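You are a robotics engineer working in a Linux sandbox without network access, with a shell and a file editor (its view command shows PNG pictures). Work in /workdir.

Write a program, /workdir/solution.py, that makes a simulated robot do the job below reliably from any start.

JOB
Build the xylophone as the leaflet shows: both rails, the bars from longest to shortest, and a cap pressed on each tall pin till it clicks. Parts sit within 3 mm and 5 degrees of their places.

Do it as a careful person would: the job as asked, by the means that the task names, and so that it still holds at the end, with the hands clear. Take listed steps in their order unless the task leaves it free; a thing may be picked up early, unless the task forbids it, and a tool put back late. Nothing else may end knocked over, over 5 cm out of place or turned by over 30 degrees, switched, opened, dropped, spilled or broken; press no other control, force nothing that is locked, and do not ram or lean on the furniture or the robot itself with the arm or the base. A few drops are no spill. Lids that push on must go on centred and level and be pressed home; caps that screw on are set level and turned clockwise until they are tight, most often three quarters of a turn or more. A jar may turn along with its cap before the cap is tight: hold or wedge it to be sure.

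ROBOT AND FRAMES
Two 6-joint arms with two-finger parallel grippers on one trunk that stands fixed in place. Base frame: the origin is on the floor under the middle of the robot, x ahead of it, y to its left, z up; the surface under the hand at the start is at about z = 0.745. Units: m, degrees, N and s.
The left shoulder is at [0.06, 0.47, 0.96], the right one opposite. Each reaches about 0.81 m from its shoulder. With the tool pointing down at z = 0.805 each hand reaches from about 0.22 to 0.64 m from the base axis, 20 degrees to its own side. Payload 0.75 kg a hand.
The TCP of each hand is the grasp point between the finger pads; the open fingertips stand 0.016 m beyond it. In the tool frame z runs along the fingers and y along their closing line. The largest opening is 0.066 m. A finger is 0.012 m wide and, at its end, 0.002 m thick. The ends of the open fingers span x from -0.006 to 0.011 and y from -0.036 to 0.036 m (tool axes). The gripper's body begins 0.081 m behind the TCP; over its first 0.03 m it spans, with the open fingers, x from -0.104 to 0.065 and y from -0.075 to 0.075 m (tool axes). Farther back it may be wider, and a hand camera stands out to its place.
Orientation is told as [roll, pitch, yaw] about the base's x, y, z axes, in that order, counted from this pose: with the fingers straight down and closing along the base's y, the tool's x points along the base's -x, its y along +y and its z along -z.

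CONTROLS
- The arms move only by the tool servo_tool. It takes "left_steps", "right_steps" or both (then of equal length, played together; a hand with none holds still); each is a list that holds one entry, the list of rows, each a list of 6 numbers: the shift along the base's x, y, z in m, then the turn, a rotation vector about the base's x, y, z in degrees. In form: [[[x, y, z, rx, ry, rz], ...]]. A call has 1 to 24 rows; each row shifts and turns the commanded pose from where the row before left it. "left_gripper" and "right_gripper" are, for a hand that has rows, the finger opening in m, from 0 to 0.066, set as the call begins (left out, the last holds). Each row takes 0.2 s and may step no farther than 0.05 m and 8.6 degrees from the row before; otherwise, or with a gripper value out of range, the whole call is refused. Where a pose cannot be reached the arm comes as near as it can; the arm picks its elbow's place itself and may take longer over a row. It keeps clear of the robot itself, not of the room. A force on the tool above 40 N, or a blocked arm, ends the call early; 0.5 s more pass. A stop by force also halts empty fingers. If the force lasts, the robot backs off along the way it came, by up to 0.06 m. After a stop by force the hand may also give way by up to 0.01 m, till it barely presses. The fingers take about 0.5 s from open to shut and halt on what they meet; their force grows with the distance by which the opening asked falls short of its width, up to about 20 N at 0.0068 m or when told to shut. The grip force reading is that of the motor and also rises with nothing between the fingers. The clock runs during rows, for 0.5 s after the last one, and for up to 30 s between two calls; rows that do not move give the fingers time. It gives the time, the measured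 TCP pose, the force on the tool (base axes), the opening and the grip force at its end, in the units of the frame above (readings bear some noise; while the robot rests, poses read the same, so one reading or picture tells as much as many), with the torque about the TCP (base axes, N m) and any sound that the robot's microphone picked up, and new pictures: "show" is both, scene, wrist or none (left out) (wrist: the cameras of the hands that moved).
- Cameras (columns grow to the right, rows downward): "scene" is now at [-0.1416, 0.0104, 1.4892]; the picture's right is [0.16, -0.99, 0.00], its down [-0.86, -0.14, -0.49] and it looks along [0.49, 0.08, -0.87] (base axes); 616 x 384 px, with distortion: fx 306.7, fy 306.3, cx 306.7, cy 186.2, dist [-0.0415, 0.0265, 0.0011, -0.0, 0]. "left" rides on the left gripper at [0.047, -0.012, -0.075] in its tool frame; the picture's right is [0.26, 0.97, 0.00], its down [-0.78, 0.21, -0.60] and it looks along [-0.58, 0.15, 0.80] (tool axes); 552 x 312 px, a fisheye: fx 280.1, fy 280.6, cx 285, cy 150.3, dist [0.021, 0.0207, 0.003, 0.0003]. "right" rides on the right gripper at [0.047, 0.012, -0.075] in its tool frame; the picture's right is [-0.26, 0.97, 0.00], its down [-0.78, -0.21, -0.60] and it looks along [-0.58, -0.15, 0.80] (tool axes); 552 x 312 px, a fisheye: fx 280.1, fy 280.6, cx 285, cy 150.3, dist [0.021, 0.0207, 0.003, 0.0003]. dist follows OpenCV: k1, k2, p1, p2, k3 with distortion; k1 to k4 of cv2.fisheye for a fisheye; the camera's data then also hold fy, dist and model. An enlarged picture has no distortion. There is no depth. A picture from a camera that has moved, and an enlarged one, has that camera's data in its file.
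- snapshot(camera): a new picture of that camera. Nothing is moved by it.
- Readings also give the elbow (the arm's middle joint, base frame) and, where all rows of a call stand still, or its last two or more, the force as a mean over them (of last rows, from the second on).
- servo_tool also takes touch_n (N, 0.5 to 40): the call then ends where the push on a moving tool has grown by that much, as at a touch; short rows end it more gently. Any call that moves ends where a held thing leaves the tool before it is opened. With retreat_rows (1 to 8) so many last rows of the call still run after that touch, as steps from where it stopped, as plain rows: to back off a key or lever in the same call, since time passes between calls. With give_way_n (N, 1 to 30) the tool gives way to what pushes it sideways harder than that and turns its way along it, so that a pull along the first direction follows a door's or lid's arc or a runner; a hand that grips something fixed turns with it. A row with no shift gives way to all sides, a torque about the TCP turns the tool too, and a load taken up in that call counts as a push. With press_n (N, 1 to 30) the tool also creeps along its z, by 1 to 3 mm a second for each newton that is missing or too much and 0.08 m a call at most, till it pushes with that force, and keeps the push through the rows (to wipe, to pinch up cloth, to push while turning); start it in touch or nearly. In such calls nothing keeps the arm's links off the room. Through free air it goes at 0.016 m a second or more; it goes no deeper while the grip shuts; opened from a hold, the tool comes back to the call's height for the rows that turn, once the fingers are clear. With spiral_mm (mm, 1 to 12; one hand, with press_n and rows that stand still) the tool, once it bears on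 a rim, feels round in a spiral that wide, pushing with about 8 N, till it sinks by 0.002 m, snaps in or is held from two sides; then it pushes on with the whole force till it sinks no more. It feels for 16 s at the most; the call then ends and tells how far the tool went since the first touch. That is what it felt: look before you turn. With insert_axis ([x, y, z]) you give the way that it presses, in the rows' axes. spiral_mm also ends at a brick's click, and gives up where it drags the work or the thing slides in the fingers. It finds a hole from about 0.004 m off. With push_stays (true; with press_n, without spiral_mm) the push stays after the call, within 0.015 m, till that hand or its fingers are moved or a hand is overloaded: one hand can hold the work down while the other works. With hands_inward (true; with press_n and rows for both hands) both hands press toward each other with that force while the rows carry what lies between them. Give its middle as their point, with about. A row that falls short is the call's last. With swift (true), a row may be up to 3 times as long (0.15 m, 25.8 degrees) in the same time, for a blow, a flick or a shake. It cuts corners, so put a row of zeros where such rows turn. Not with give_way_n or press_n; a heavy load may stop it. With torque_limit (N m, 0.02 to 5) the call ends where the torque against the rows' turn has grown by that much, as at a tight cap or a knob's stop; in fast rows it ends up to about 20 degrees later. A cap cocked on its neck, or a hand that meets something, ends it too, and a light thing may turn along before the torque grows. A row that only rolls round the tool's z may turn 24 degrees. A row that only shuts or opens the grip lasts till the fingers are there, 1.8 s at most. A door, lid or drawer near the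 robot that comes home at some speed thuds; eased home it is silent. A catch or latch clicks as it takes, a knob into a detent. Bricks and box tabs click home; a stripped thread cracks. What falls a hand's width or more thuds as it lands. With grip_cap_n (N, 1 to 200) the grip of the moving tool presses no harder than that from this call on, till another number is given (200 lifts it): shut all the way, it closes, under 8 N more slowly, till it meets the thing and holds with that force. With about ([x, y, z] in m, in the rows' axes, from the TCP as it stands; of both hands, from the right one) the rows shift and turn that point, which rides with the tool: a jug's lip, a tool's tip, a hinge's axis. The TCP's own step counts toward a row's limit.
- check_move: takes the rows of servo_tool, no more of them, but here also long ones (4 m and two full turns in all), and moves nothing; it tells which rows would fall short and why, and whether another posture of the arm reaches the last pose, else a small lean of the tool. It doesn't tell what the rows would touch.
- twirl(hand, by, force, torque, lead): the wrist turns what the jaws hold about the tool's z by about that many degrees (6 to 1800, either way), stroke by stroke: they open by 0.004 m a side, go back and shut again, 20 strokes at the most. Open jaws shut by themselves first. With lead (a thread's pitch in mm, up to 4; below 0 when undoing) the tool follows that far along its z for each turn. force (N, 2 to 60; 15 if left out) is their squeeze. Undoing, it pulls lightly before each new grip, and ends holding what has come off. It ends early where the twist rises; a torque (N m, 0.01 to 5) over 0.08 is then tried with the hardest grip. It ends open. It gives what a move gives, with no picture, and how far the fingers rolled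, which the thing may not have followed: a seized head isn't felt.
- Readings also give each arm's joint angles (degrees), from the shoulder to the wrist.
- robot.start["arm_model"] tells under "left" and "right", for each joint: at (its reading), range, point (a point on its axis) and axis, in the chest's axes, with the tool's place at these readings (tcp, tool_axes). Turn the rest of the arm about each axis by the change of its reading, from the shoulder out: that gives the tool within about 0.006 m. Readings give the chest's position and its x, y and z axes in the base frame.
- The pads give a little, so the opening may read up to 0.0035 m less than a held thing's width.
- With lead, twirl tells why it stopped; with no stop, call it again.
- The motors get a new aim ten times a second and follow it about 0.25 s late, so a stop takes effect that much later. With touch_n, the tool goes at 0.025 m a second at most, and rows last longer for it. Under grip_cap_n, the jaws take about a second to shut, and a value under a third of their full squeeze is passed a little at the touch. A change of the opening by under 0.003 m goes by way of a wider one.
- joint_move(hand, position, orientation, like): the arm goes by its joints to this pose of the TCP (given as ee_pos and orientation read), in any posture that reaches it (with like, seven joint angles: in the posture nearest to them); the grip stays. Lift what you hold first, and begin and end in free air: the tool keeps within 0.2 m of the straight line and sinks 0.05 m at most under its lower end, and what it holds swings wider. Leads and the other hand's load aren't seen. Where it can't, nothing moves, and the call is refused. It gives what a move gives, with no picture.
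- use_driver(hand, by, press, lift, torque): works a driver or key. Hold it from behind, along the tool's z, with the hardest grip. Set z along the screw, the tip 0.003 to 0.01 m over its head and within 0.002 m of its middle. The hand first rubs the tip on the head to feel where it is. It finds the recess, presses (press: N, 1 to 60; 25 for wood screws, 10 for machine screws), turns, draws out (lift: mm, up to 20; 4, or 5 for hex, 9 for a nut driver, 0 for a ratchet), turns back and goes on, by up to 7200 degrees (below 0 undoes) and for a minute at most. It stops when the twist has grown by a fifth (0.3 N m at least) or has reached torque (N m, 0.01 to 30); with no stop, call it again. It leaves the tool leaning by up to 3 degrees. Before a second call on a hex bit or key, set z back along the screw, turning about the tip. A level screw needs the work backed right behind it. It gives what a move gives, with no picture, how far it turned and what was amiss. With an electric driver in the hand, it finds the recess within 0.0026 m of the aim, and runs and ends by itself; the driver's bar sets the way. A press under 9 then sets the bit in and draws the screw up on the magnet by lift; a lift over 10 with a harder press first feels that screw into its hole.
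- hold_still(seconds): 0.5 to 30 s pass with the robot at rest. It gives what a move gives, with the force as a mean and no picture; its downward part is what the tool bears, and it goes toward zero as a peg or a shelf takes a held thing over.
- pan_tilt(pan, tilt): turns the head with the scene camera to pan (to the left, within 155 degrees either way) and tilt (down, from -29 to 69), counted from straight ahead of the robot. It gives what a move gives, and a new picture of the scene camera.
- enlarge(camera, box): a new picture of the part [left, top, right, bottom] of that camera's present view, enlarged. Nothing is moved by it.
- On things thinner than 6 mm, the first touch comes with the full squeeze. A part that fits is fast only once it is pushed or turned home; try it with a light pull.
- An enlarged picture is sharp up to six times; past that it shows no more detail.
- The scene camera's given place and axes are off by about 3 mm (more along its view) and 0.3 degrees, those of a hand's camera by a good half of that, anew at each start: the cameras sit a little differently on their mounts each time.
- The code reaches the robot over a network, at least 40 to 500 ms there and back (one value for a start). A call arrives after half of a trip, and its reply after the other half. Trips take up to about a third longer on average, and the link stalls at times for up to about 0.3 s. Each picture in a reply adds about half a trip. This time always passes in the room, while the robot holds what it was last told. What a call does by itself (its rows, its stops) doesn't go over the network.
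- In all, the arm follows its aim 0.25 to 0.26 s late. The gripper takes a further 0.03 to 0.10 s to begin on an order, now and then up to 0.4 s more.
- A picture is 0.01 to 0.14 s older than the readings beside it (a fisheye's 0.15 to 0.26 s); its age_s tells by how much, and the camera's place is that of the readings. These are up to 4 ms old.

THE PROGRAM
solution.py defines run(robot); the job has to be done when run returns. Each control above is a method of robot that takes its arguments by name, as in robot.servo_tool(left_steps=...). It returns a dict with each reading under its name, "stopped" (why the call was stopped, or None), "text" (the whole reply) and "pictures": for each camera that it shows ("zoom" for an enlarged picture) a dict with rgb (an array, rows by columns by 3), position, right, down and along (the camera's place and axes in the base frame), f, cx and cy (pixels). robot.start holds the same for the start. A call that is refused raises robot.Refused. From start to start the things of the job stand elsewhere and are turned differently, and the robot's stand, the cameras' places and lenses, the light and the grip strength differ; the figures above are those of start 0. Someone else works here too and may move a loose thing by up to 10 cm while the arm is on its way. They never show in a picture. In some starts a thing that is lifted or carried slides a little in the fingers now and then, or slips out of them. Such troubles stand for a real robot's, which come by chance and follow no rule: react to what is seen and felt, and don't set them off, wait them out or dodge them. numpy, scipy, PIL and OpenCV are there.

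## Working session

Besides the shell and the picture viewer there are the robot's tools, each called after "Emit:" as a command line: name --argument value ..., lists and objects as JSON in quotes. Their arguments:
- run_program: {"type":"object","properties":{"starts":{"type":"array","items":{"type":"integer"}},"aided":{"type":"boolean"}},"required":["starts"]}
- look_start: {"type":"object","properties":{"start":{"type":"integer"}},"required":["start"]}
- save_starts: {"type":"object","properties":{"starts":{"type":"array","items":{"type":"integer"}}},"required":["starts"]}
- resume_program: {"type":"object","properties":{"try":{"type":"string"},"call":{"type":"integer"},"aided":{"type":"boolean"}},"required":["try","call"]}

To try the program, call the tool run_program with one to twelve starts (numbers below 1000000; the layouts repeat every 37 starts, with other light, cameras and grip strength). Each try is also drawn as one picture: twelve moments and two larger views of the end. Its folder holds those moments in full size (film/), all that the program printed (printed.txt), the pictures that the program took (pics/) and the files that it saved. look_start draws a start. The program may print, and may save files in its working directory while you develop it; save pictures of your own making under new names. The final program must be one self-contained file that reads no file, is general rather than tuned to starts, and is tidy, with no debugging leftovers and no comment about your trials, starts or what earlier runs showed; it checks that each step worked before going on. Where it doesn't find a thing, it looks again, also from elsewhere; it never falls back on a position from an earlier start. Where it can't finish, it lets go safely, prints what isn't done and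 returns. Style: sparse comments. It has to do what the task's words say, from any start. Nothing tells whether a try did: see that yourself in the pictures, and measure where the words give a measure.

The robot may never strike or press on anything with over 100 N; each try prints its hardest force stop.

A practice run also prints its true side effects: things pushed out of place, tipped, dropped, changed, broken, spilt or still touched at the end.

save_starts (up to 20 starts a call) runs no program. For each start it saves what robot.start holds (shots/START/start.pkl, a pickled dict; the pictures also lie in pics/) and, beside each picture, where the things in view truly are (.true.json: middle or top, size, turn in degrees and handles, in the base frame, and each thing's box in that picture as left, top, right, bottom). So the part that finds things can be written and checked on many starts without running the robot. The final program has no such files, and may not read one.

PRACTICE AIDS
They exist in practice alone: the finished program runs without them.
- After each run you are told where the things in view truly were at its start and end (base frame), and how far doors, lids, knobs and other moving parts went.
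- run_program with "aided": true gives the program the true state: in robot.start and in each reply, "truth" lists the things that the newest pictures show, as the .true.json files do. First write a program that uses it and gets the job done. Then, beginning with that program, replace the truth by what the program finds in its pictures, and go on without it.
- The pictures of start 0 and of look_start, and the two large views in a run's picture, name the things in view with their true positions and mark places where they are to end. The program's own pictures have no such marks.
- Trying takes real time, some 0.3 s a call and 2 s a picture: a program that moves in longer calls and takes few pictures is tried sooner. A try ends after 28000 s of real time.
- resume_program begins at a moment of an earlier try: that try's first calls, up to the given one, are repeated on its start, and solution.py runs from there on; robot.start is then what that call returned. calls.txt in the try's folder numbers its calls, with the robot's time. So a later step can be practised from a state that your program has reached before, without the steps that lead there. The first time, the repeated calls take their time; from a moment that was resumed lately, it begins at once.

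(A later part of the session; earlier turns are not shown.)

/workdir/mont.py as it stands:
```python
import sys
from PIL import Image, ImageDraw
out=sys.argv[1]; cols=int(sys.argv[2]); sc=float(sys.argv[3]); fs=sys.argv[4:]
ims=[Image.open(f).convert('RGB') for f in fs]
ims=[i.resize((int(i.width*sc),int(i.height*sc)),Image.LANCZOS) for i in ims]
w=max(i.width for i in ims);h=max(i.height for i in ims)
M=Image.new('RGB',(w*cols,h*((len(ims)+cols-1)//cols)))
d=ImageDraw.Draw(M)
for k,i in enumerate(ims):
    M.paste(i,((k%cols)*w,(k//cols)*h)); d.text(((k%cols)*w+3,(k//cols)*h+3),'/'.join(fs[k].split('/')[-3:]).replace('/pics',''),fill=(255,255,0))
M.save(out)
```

View /tmp/m.png

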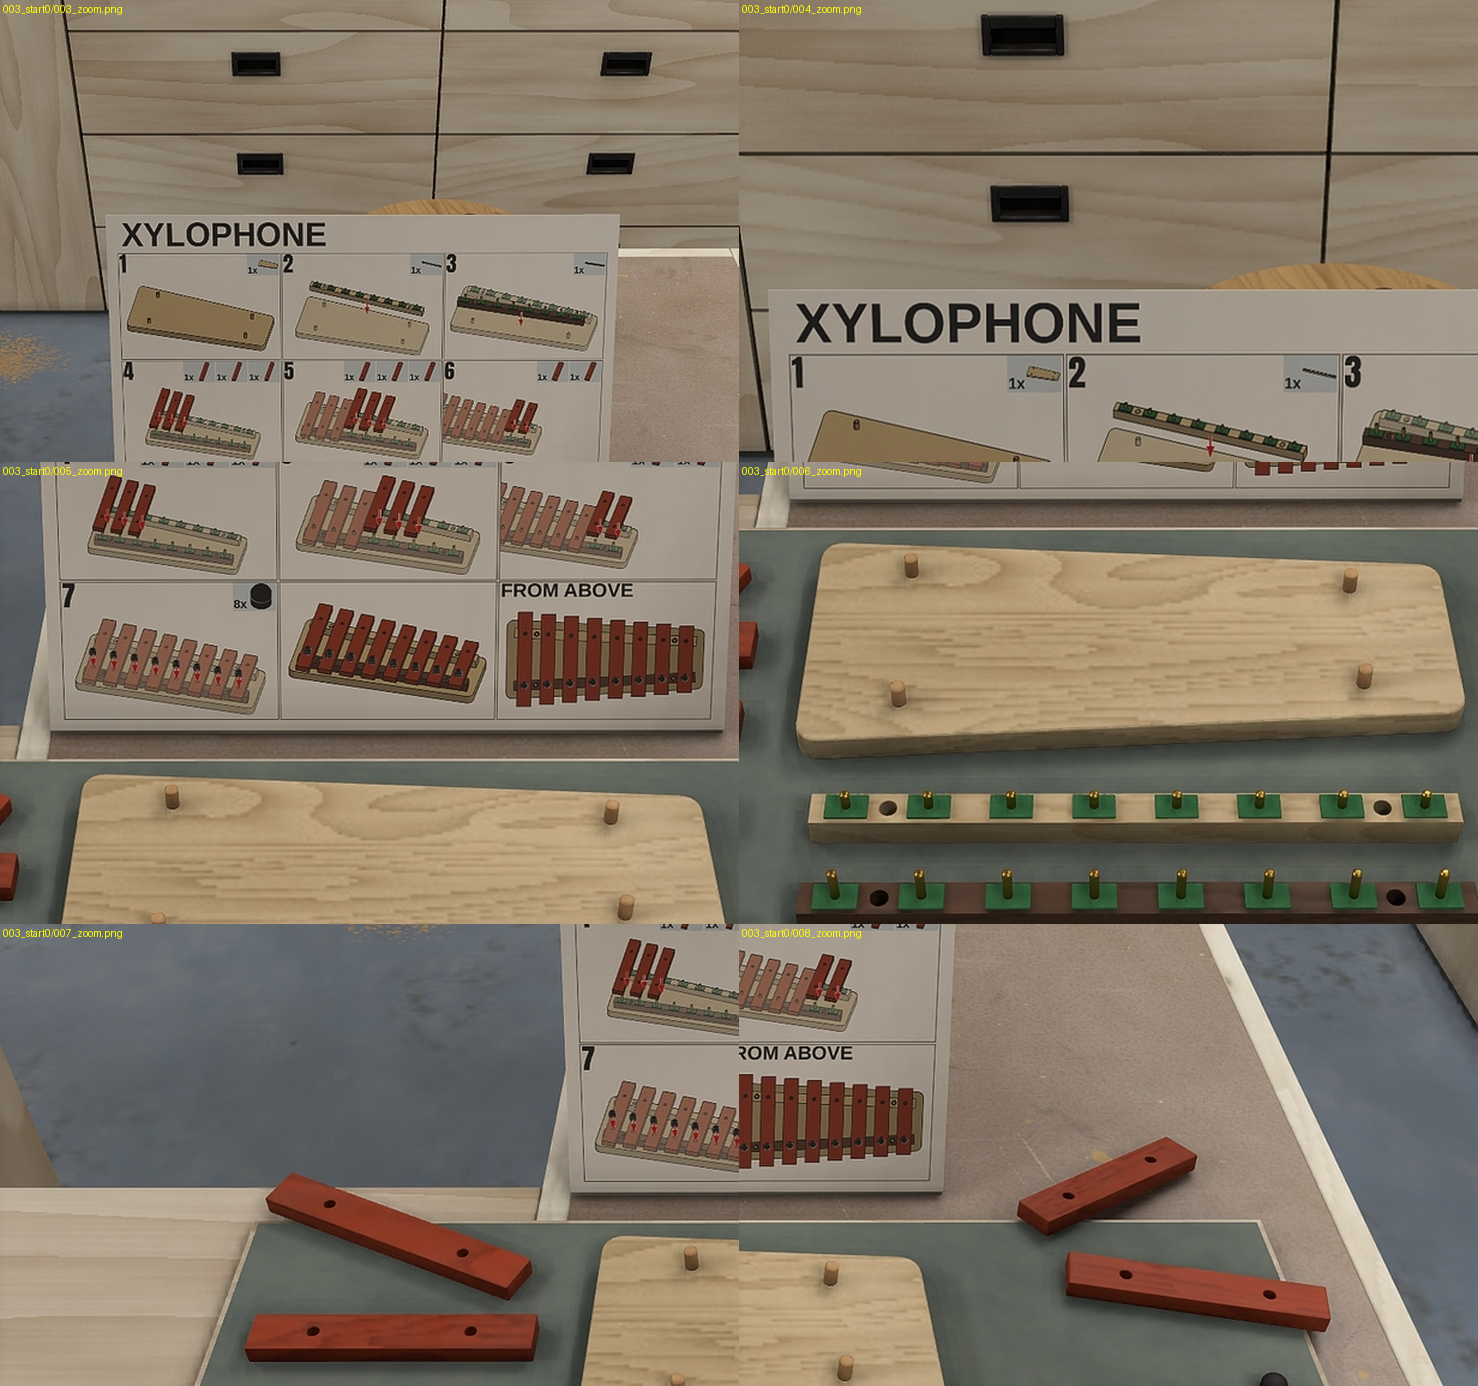

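```bash
cd /workdir; cat > solution.py <<'E'
import numpy as np, pickle
def park(robot,r):
    L=np.array([0.22,0.52,1.10])-r['left_ee_pos']; R=np.array([0.22,-0.52,1.10])-r['right_ee_pos']
    n=int(max(np.linalg.norm(L),np.linalg.norm(R))/0.045)+1
    return robot.servo_tool(left_steps=[[list(L/n)+[0,0,0]]*n], right_steps=[[list(R/n)+[0,0,0]]*n])
def run(robot):
    r=park(robot,robot.start)
    out=[]
    r=robot.pan_tilt(pan=0,tilt=48); out.append(r)
    for i,b in enumerate([[100,110,320,250],[280,110,500,250]]):
        z=robot.enlarge(camera='scene',box=b); out.append(z)
    pickle.dump(out,open('survey.pkl','wb'))
    print(out[-1].get('truth'))
E
```

```text
(no output)
```

Emit:
run_program --starts '[1,2]' --aided true

```text
start 1: the program ran to its end; ended at 5 s after 4 calls; force stops 0; side effects: none; picture: runs/004_start1/film.png
truly, at the start (base frame, m): xylophone base middle [0.585, 0.13, 0.772], turned -90.0 degrees; walnut pin rail middle [0.419, 0.101, 0.776], turned -86.0 degrees; maple pin rail middle [0.324, 0.131, 0.754], turned -89.0 degrees; longest padauk bar middle [0.665, 0.426, 0.762], turned 77.0 degrees; second padauk bar middle [0.531, 0.426, 0.762], turned -90.0 degrees; third padauk bar middle [0.588, 0.423, 0.762], turned -90.0 degrees; fourth padauk bar middle [0.44, 0.542, 0.76], turned 122.0 degrees; fifth padauk bar middle [0.599, -0.173, 0.762], turned 97.0 degrees; sixth padauk bar middle [0.474, -0.152, 0.762], turned -90.0 degrees; seventh padauk bar middle [0.652, -0.169, 0.762], turned -94.0 degrees; shortest padauk bar middle [0.531, -0.144, 0.762], turned -90.0 degrees; pin cap middle [0.718, 0.224, 0.752], turned 91.0 degrees; pin cap middle [0.433, 0.309, 0.763], turned 11.0 degrees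; pin cap middle [0.367, 0.529, 0.763], turned 28.0 degrees; pin cap middle [0.423, -0.194, 0.763], turned -26.0 degrees; pin cap middle [0.336, -0.092, 0.752], turned 42.0 degrees
truly, at the end (base frame, m): xylophone base middle [0.585, 0.13, 0.772], turned -90.0 degrees; walnut pin rail middle [0.419, 0.101, 0.776], turned -86.0 degrees; maple pin rail middle [0.324, 0.131, 0.754], turned -89.0 degrees; longest padauk bar middle [0.665, 0.426, 0.762], turned 77.0 degrees; second padauk bar middle [0.531, 0.426, 0.762], turned -90.0 degrees; third padauk bar middle [0.588, 0.423, 0.762], turned -90.0 degrees; fourth padauk bar middle [0.44, 0.542, 0.76], turned 122.0 degrees; fifth padauk bar middle [0.599, -0.173, 0.762], turned 97.0 degrees; sixth padauk bar middle [0.474, -0.152, 0.762], turned -90.0 degrees; seventh padauk bar middle [0.652, -0.169, 0.762], turned -94.0 degrees; shortest padauk bar middle [0.531, -0.144, 0.762], turned -90.0 degrees; pin cap middle [0.718, 0.224, 0.752], turned 91.0 degrees; pin cap middle [0.433, 0.309, 0.763], turned 11.0 degrees; pin cap middle [0.367, 0.529, 0.763], turned 28.0 degrees; pin cap middle [0.515, -0.291, 0.752], turned 47.0 degrees; pin cap middle [0.423, -0.194, 0.763], turned -26.0 degrees
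[{'name': 'xylophone base', 'centre': [0.585, 0.13, 0.772], 'size': [0.36, 0.147, 0.032], 'yaw': -90.0, 'tilt': 0, 'foot_top_z': [0.756, 0.788]}, {'name': 'walnut pin rail', 'centre': [0.419, 0.101, 0.776], 'size': [0.332, 0.018, 0.04], 'yaw': -86.0, 'tilt': 0, 'foot_top_z': [0.756, 0.796]}, {'name': 'maple pin rail', 'centre': [0.324, 0.131, 0.754], 'size': [0.332, 0.018, 0.031], 'yaw': -89.0, 'tilt': 90, 'foot_top_z': [0.745, 0.763]}, {'name': 'longest padauk bar', 'centre': [0.665, 0.426, 0.762], 'size': [0.176, 0.026, 0.012], 'yaw': 77.0, 'tilt': 0, 'foot_top_z': [0.756, 0.768]}, {'name': 'second padauk bar', 'centre': [0.531, 0.426, 0.762], 'size': [0.169, 0.026, 0.012], 'yaw': -90.0, 'tilt': 0, 'foot_top_z': [0.756, 0.768]}, {'name': 'third padauk bar', 'centre': [0.588, 0.423, 0.762], 'size': [0.161, 0.026, 0.012], 'yaw': -90.0, 'tilt': 0, 'foot_top_z': [0.756, 0.768]}, {'name': 'fourth padauk bar', 'centre': [0.44, 0.542, 0.76], 'size': [0.154, 0.026, 0.012], 'yaw': 122.0, 'tilt': 8, 'foot_top_z': [0.745, 0.776]}, {'name': 'fifth padauk bar', 'centre': [0.599, -0.173, 0.762], 'size': [0.146, 0.026, 0.012], 'yaw': 97.0, 'tilt': 0, 'foot_top_z': [0.756, 0.768]}, {'name': 'sixth padauk bar', 'centre': [0.474, -0.152, 0.762], 'size': [0.139, 0.026, 0.012], 'yaw': -90.0, 'tilt': 0, 'foot_top_z': [0.756, 0.768]}, {'name': 'seventh padauk bar', 'centre': [0.652, -0.169, 0.762], 'size': [0.132, 0.026, 0.012], 'yaw': -94.0, 'tilt': 0, 'foot_top_z': [0.756, 0.768]}, {'name': 'shortest padauk bar', 'centre': [0.531, -0.144, 0.762], 'size': [0.124, 0.026, 0.012], 'yaw': -90.0, 'tilt': 0, 'foot_top_z': [0.756, 0.768]}, {'name': 'pin cap', 'centre': [0.718, 0.224, 0.752], 'size': [0.014, 0.014, 0.014], 'yaw': 91.0, 'tilt': 180, 'foot_top_z': [0.745, 0.759]}, {'name': 'pin cap',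 'centre': [0.433, 0.309, 0.763], 'size': [0.014, 0.014, 0.014], 'yaw': 11.0, 'tilt': 0, 'foot_top_z': [0.756, 0.769]}, {'name': 'pin cap', 'centre': [0.367, 0.529, 0.763], 'size': [0.014, 0.014, 0.014], 'yaw': 28.0, 'tilt': 0, 'foot_top_z': [0.756, 0.77]}, {'name': 'pin cap', 'centre': [0.515, -0.291, 0.752], 'size': [0.014, 0.014, 0.014], 'yaw': 47.0, 'tilt': 0, 'foot_top_z': [0.745, 0.758]}, {'name': 'pin cap', 'centre': [0.423, -0.194, 0.763], 'size': [0.014, 0.014, 0.014], 'yaw': -26.0, 'tilt': 0, 'foot_top_z': [0.756, 0.769]}]

start 2: the program ran to its end; ended at 4 s after 4 calls; force stops 0; side effects: none; picture: runs/004_start2/film.png
truly, at the start (base frame, m): xylophone base middle [0.542, -0.016, 0.772], turned -91.0 degrees; walnut pin rail middle [0.372, -0.014, 0.776], turned -91.0 degrees; maple pin rail middle [0.424, -0.045, 0.771], turned 84.0 degrees; longest padauk bar middle [0.605, 0.283, 0.762], turned -91.0 degrees; second padauk bar middle [0.491, 0.281, 0.762], turned -91.0 degrees; third padauk bar middle [0.548, 0.276, 0.762], turned -91.0 degrees; fourth padauk bar middle [0.422, 0.388, 0.762], turned 97.0 degrees; fifth padauk bar middle [0.579, -0.399, 0.762], turned -178.0 degrees; sixth padauk bar middle [0.426, -0.311, 0.762], turned -85.0 degrees; seventh padauk bar middle [0.676, -0.306, 0.758], turned -151.0 degrees; shortest padauk bar middle [0.382, -0.433, 0.758], turned -161.0 degrees; pin cap middle [0.311, 0.14, 0.763], turned 76.0 degrees; pin cap middle [0.359, 0.213, 0.763], turned 140.0 degrees; pin cap middle [0.286, 0.284, 0.752], turned -163.0 degrees; pin cap middle [0.341, 0.343, 0.763], turned -95.0 degrees; pin cap middle [0.296, -0.352, 0.752], turned 90.0 degrees
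truly, at the end (base frame, m): xylophone base middle [0.542, -0.016, 0.772], turned -91.0 degrees; walnut pin rail middle [0.372, -0.014, 0.776], turned -91.0 degrees; maple pin rail middle [0.424, -0.045, 0.771], turned 84.0 degrees; longest padauk bar middle [0.605, 0.283, 0.762], turned -91.0 degrees; second padauk bar middle [0.491, 0.281, 0.762], turned -91.0 degrees; third padauk bar middle [0.548, 0.276, 0.762], turned -91.0 degrees; fourth padauk bar middle [0.422, 0.388, 0.762], turned 97.0 degrees; fifth padauk bar middle [0.579, -0.399, 0.762], turned -178.0 degrees; sixth padauk bar middle [0.426, -0.311, 0.762], turned -85.0 degrees; seventh padauk bar middle [0.676, -0.306, 0.758], turned -151.0 degrees; shortest padauk bar middle [0.382, -0.433, 0.758], turned -161.0 degrees; pin cap middle [0.311, 0.14, 0.763], turned 76.0 degrees; pin cap middle [0.359, 0.213, 0.763], turned 140.0 degrees; pin cap middle [0.286, 0.284, 0.752], turned -163.0 degrees; pin cap middle [0.341, 0.343, 0.763], turned -95.0 degrees; pin cap middle [0.296, -0.352, 0.752], turned 90.0 degrees
[{'name': 'xylophone base', 'centre': [0.542, -0.016, 0.772], 'size': [0.36, 0.147, 0.032], 'yaw': -91.0, 'tilt': 0, 'foot_top_z': [0.756, 0.788]}, {'name': 'walnut pin rail', 'centre': [0.372, -0.014, 0.776], 'size': [0.332, 0.018, 0.04], 'yaw': -91.0, 'tilt': 0, 'foot_top_z': [0.756, 0.796]}, {'name': 'maple pin rail', 'centre': [0.424, -0.045, 0.771], 'size': [0.332, 0.018, 0.031], 'yaw': 84.0, 'tilt': 0, 'foot_top_z': [0.756, 0.787]}, {'name': 'longest padauk bar', 'centre': [0.605, 0.283, 0.762], 'size': [0.176, 0.026, 0.012], 'yaw': -91.0, 'tilt': 0, 'foot_top_z': [0.756, 0.768]}, {'name': 'second padauk bar', 'centre': [0.491, 0.281, 0.762], 'size': [0.169, 0.026, 0.012], 'yaw': -91.0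, 'tilt': 0, 'foot_top_z': [0.756, 0.768]}, {'name': 'third padauk bar', 'centre': [0.548, 0.276, 0.762], 'size': [0.161, 0.026, 0.012], 'yaw': -91.0, 'tilt': 0, 'foot_top_z': [0.756, 0.768]}, {'name': 'fourth padauk bar', 'centre': [0.422, 0.388, 0.762], 'size': [0.154, 0.026, 0.012], 'yaw': 97.0, 'tilt': 8, 'foot_top_z': [0.745, 0.778]}, {'name': 'fifth padauk bar', 'centre': [0.579, -0.399, 0.762], 'size': [0.146, 0.026, 0.012], 'yaw': -178.0, 'tilt': 0, 'foot_top_z': [0.756, 0.768]}, {'name': 'sixth padauk bar', 'centre': [0.426, -0.311, 0.762], 'size': [0.139, 0.026, 0.012], 'yaw': -85.0, 'tilt': 0, 'foot_top_z': [0.756, 0.768]}, {'name': 'seventh padauk bar', 'centre': [0.676, -0.306, 0.758], 'size': [0.132, 0.026, 0.012], 'yaw': -151.0, 'tilt': 7, 'foot_top_z': [0.745, 0.772]}, {'name': 'shortest padauk bar', 'centre': [0.382, -0.433, 0.758], 'size': [0.124, 0.026, 0.012], 'yaw': -161.0, 'tilt': 12, 'foot_top_z': [0.745, 0.771]}, {'name': 'pin cap', 'centre': [0.311, 0.14, 0.763], 'size': [0.014, 0.014, 0.014], 'yaw': 76.0, 'tilt': 0, 'foot_top_z': [0.756, 0.769]}, {'name': 'pin cap', 'centre': [0.359, 0.213, 0.763], 'size': [0.014, 0.014, 0.014], 'yaw': 140.0, 'tilt': 0, 'foot_top_z': [0.756, 0.769]}, {'name': 'pin cap', 'centre': [0.286, 0.284, 0.752], 'size': [0.014, 0.014, 0.014], 'yaw': -163.0, 'tilt': 0, 'foot_top_z': [0.745, 0.758]}, {'name': 'pin cap', 'centre': [0.341, 0.343, 0.763], 'size': [0.014, 0.014, 0.014], 'yaw': -95.0, 'tilt': 0, 'foot_top_z': [0.756, 0.769]}, {'name': 'pin cap', 'centre': [0.296, -0.352, 0.752], 'size': [0.014, 0.014, 0.014], 'yaw': 90.0, 'tilt': 90, 'foot_top_z': [0.742, 0.762]}]
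```

```bash
cd /workdir; ls runs runs/*start2; python3 mont.py /tmp/m.png 3 1.0 runs/00[45]*/pics/00[234]_*.png
```

```text
runs:
002_start1
003_start0
004_start1
004_start2

runs/004_start2:
calls.txt
film
film.png
pics
printed.txt
solution.py
survey.pkl
```

View /tmp/m.png

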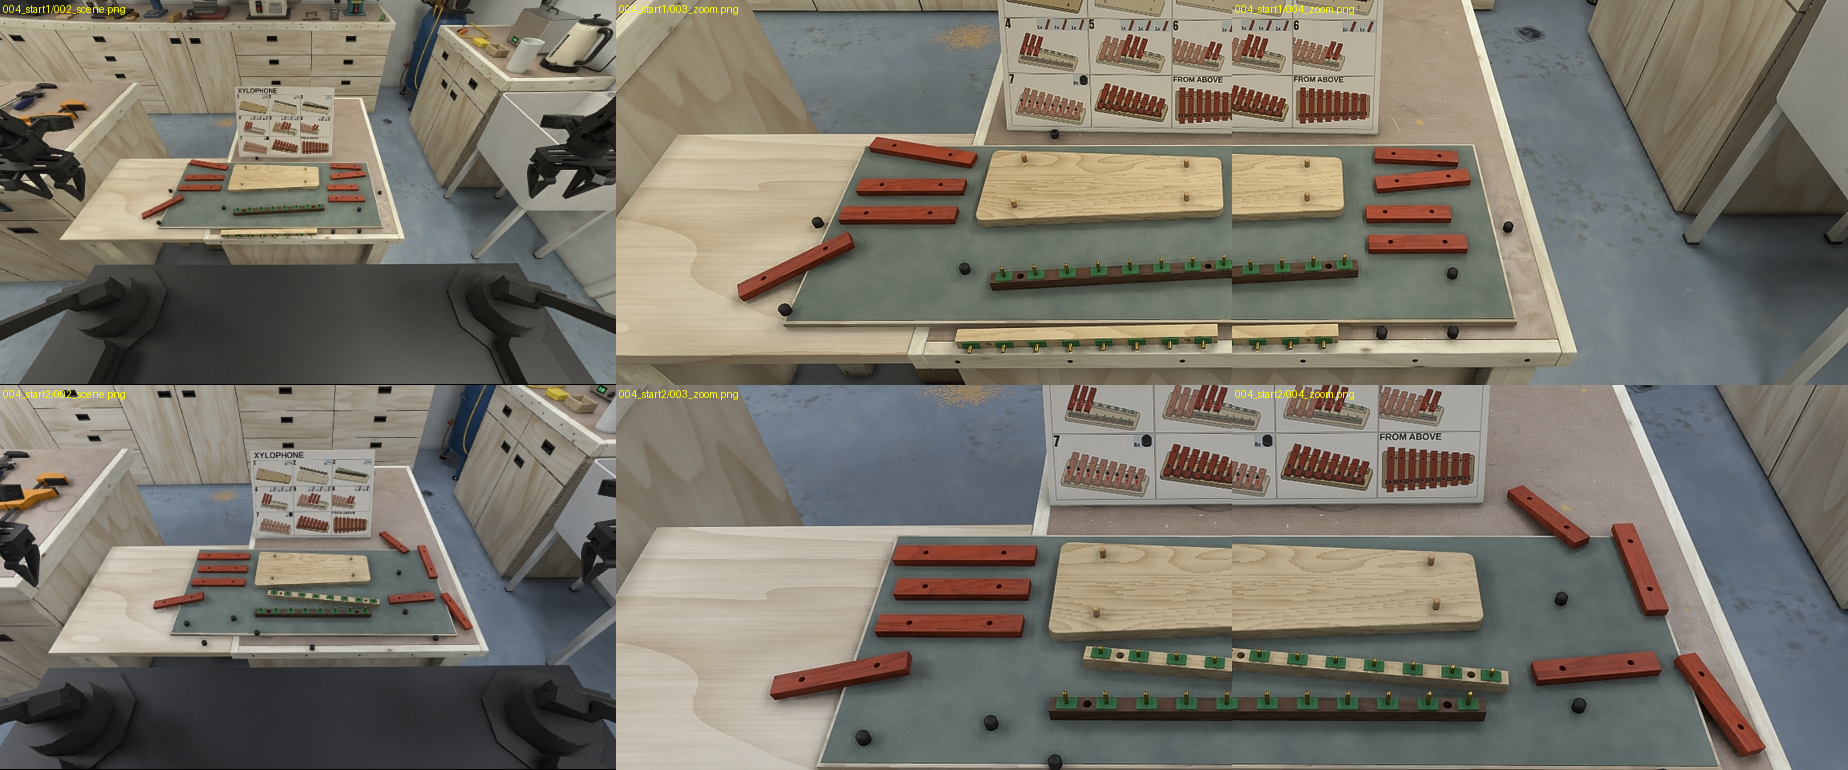

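```bash
cd /workdir; cat > lay2.py <<'E'
import json,sys,glob,pickle
import numpy as np
for s in range(20):
    seen={}
    for c in ['scene','left','right']:
        for t in json.load(open(f'shots/{s}/pics/000_{c}.true.json'))['things']:
            seen[(t['name'],tuple(t['centre']))]=t
    T=list(seen.values())
    d=pickle.load(open(f'shots/{s}/start.pkl','rb'))
    b=[t for t in T if 'base' in t['name']][0]
    f=lambda t:f"{t['centre'][0]:.2f},{t['centre'][1]:.2f} y{t['yaw']:.0f} t{t['tilt']}"
    print(s,'cam',d['pictures']['scene']['position'].round(2),'f',d['pictures']['scene']['f'],'base',f(b),b['foot_top_z'][0],'|',' | '.join(t['name'][0]+' '+f(t) for t in T if 'rail' in t['name']),'| bartilt',[t['tilt'] for t in T if 'bar' in t['name'] and t['tilt']],'caps',[t['tilt'] for t in T if 'cap' in t['name']], [t['name'] for t in T if not any(k in t['name'] for k in('cap','bar','rail','base'))])
E
python3 lay2.py; python3 -c "
import pickle
for s in range(0,20,3):
    d=pickle.load(open(f'shots/{s}/start.pkl','rb'));p=d['pictures']['left'];print(p['f'],p['cx'],p['cy'],p['dist'],d['left_ee_pos'],d['right_ee_pos'],d['chest position'],d['arm_model']['left']['point'][1])
"
```

```text
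0 cam [-0.14  0.01  1.49] f 306.7 base 0.54,-0.02 y-90 t0 0.756 | w 0.36,-0.02 y-90 t0 | m 0.42,-0.02 y-90 t0 | bartilt [9] caps [0, 0, 0, 90, 0] []
1 cam [-0.13  0.01  1.51] f 249.0 base 0.58,0.13 y-90 t0 0.756 | w 0.42,0.10 y-86 t0 | m 0.32,0.13 y-89 t90 | bartilt [8] caps [180, 0, 0, 0, 0] []
2 cam [-0.13  0.01  1.5 ] f 308.6 base 0.54,-0.02 y-91 t0 0.756 | w 0.37,-0.01 y-91 t0 | m 0.42,-0.04 y84 t0 | bartilt [8, 7, 12] caps [0, 0, 0, 0, 90] []
3 cam [-0.13 -0.    1.51] f 315.9 base 0.59,0.02 y-91 t0 0.756 | w 0.42,0.03 y-91 t0 | m 0.47,0.02 y-91 t0 | bartilt [19, 7] caps [0, 0, 0, 0, 0] []
4 cam [-0.13  0.    1.5 ] f 327.4 base 0.54,-0.02 y-90 t0 0.756 | w 0.36,-0.02 y-90 t0 | m 0.42,-0.02 y-90 t0 | bartilt [6] caps [0, 0, 0, 0, 90] []
5 cam [-0.14 -0.    1.49] f 282.9 base 0.54,-0.02 y-90 t0 0.756 | w 0.36,-0.02 y-90 t0 | m 0.42,-0.02 y-90 t0 | bartilt [11, 9, 9] caps [0, 0, 0, 0, 0] []
6 cam [-0.13  0.02  1.5 ] f 243.8 base 0.53,0.00 y-92 t0 0.756 | w 0.36,0.01 y-92 t0 | m 0.42,0.01 y-92 t0 | bartilt [28, 36] caps [90, 0, 0, 0, 0] []
7 cam [-0.12  0.01  1.51] f 290.8 base 0.53,0.01 y-89 t0 0.756 | w 0.36,0.00 y-89 t0 | m 0.41,0.00 y-89 t0 | bartilt [7, 35] caps [0, 0, 86, 0, 0] []
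8 cam [-0.13  0.01  1.5 ] f 291.0 base 0.54,0.03 y-90 t0 0.756 | w 0.35,0.04 y90 t0 | m 0.42,0.03 y-90 t0 | bartilt [15, 27] caps [0, 0, 0, 0, 0] []
9 cam [-0.13  0.01  1.51] f 260.1 base 0.54,0.03 y-90 t0 0.756 | w 0.33,0.01 y80 t0 | m 0.42,0.03 y-90 t0 | bartilt [10] caps [0, 0, 0, 0, 0] []
10 cam [-0.13 -0.    1.5 ] f 309.9 base 0.52,0.06 y-90 t0 0.756 | w 0.29,0.19 y90 t0 | m 0.41,0.06 y-90 t0 | bartilt [] caps [0, 0, 0, 0, 90] []
11 cam [-0.14  0.01  1.49] f 278.0 base 0.56,-0.03 y-96 t0 0.756 | w 0.36,-0.02 y-90 t0 | m 0.42,-0.02 y-90 t0 | bartilt [38] caps [0, 86, 0, 0, 0] []
12 cam [-0.13  0.    1.51] f 313.6 base 0.52,0.01 y-91 t0 0.756 | w 0.35,0.01 y-91 t0 | m 0.41,0.01 y-91 t0 | bartilt [11] caps [0, 0, 0, 0, 0] []
13 cam [-0.13  0.    1.51] f 266.5 base 0.48,0.08 y-90 t0 0.756 | w 0.32,0.08 y-90 t0 | m 0.37,0.08 y-90 t0 | bartilt [] caps [0, 0, 0, 0, 0] []
14 cam [-0.14  0.    1.49] f 292.3 base 0.54,-0.02 y-90 t0 0.756 | w 0.36,-0.02 y-90 t0 | m 0.42,-0.02 y-90 t0 | bartilt [15] caps [0, 0, 0, 0, 0] []
15 cam [-0.14 -0.02  1.49] f 276.1 base 0.54,-0.07 y-90 t0 0.756 | w 0.36,-0.07 y-90 t0 | m 0.42,-0.07 y-90 t0 | bartilt [] caps [90, 0, 0, 0, 0] []
16 cam [-0.14  0.01  1.49] f 289.8 base 0.54,0.00 y-90 t0 0.756 | w 0.36,0.00 y-90 t0 | m 0.42,0.00 y-90 t0 | bartilt [15, 26] caps [0, 0, 90, 0, 0] []
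17 cam [-0.13  0.01  1.51] f 254.4 base 0.54,-0.02 y-90 t0 0.756 | w 0.36,-0.02 y-90 t0 | m 0.42,-0.02 y-90 t0 | bartilt [41, 15] caps [90, 0, 0, 0, 0] []
18 cam [-0.14 -0.02  1.5 ] f 263.7 base 0.53,-0.03 y-88 t0 0.756 | w 0.36,-0.04 y-88 t0 | m 0.41,-0.04 y-88 t0 | bartilt [] caps [0, 0, 0, 0, 0] []
19 cam [-0.13  0.01  1.5 ] f 297.8 base 0.54,-0.01 y-91 t0 0.756 | w 0.37,-0.01 y-91 t0 | m 0.42,-0.01 y-91 t0 | bartilt [7] caps [0, 0, 0, 0, 0] []
280.1 285.0 150.3 [0.021  0.0207 0.003  0.0003] [0.2781, 0.0803, 1.0765] [0.3606, -0.2108, 1.0532] [0.0, -0.0, 0.9598] [0.06, 0.47, 0.0]
280.1 285.0 150.3 [0.021  0.0207 0.003  0.0003] [0.3143, 0.1635, 1.0326] [0.3895, -0.1465, 0.9677] [0.0001, -0.0, 0.96] [0.06, 0.47, 0.0]
280.1 285.0 150.3 [0.021  0.0207 0.003  0.0003] [0.3533, 0.2237, 1.0642] [0.3406, -0.0863, 0.9675] [-0.0001, 0.0001, 0.96] [0.06, 0.47, 0.0]
280.1 285.0 150.3 [0.021  0.0207 0.003  0.0003] [0.383, 0.1671, 0.9682] [0.3716, -0.1896, 1.007] [-0.0001, 0.0001, 0.9599] [0.06, 0.47, 0.0]
280.1 285.0 150.3 [0.021  0.0207 0.003  0.0003] [0.361, 0.2092, 0.9891] [0.2666, -0.1115, 1.0691] [-0.0001, -0.0002, 0.9601] [0.06, 0.47, 0.0]
280.1 285.0 150.3 [0.021  0.0207 0.003  0.0003] [0.3491, 0.0462, 0.9663] [0.3495, -0.229, 1.0818] [0.0, 0.0003, 0.9601] [0.06, 0.47, 0.0]
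280.1 285.0 150.3 [0.021  0.0207 0.003  0.0003] [0.3469, 0.0645, 1.0268] [0.3462, -0.2346, 1.0838] [-0.0002, 0.0, 0.96] [0.06, 0.47, 0.0]
```

```bash
mkdir -p /workdir/src /workdir/exp; cd /workdir; cat > exp/lib0.py <<'E'
import numpy as np, pickle, cv2
from scipy.spatial.transform import Rotation as Rot
R0=np.diag([-1.,1.,-1.])
def rot_of(o): return Rot.from_euler('xyz',o,degrees=True).as_matrix()@R0
def camR(p): return np.array([p['right'],p['down'],p['along']],float).T
def project(p,X):
    q=(np.atleast_2d(X)-p['position'])@camR(p)
    x,y=q[:,0]/q[:,2],q[:,1]/q[:,2]
    m=p.get('model')
    if m=='fisheye':
        r=np.hypot(q[:,0],q[:,1])+1e-12; t=np.arctan2(r,q[:,2]); k=p['dist']
        d=t*(1+k[0]*t**2+k[1]*t**4+k[2]*t**6+k[3]*t**8)
        x,y=q[:,0]/r*d,q[:,1]/r*d
    elif m=='radial':
        k=p['dist']; r2=x*x+y*y; s=1+k[0]*r2+k[1]*r2**2+k[4]*r2**3
        x,y=x*s+2*k[2]*x*y+k[3]*(r2+2*x*x),y*s+k[2]*(r2+2*y*y)+2*k[3]*x*y
    return np.c_[p['f']*x+p['cx'],p.get('fy',p['f'])*y+p['cy']]
class Rig:
    def __init__(s,robot):
        s.robot=robot; s.r=robot.start; s.log=[]
        s.cmd={h:[np.array(s.r[h+'_ee_pos']),rot_of(s.r[h+'_orientation'])] for h in('left','right')}
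    def keep(s,tag,r):
        s.log.append((tag,{k:v for k,v in r.items()}))
        if 'left_ee_pos' in r: s.r=r
        return r
    def pose(s,h): return np.array(s.r[h+'_ee_pos']),rot_of(s.r[h+'_orientation'])
    def rows(s,h,p,R,n=None,step=0.04):
        d=np.array(p)-s.cmd[h][0]; w=Rot.from_matrix(R@s.cmd[h][1].T).as_rotvec(degrees=True)
        n=n or int(max(np.linalg.norm(d)/step,np.linalg.norm(w)/8))+1
        s.cmd[h]=[np.array(p,float),R]
        return [list(map(float,np.r_[d,w]/n))]*n
    def go(s,h,p,o=(0,0,0),grip=None,tag='go',step=0.04,**kw):
        rows=s.rows(h,p,rot_of(o),step=step)
        if grip is not None: kw[h+'_gripper']=grip
        while rows:
            r=s.keep(tag,s.robot.servo_tool(**{h+'_steps':[rows[:24]]},**kw)); rows=rows[24:]
        return r
    def park(s):
        a=s.rows('left',[0.22,0.52,1.10],R0,14); b=s.rows('right',[0.22,-0.52,1.10],R0,14)
        return s.keep('park',s.robot.servo_tool(left_steps=[a],right_steps=[b]))
    def zoom(s,cam,box,tag='zoom'):
        return s.keep(tag,s.robot.enlarge(camera=cam,box=[int(round(v)) for v in box]))
    def save(s): pickle.dump(s.log,open('log.pkl','wb'))
E
cat > exp/e1.py <<'E'
def run(robot):
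    g=Rig(robot); g.park()
    r=g.keep('pan',robot.pan_tilt(pan=0,tilt=50)); p=r['pictures']['scene']
    for x in (0.36,0.63):
        for y in ((0.48,0.18,-0.12,-0.40) if x<0.5 else (0.42,0.04,-0.34)):
            u,v=project(p,[x,y,0.755])[0]; w=616*p['f']/1400/2; h=w*384/616
            g.zoom('scene',[max(u-w,0),v-h,min(u+w,616),v+h])
    g.save()
E
cat exp/lib0.py exp/e1.py > solution.py
```

```text
(no output)
```

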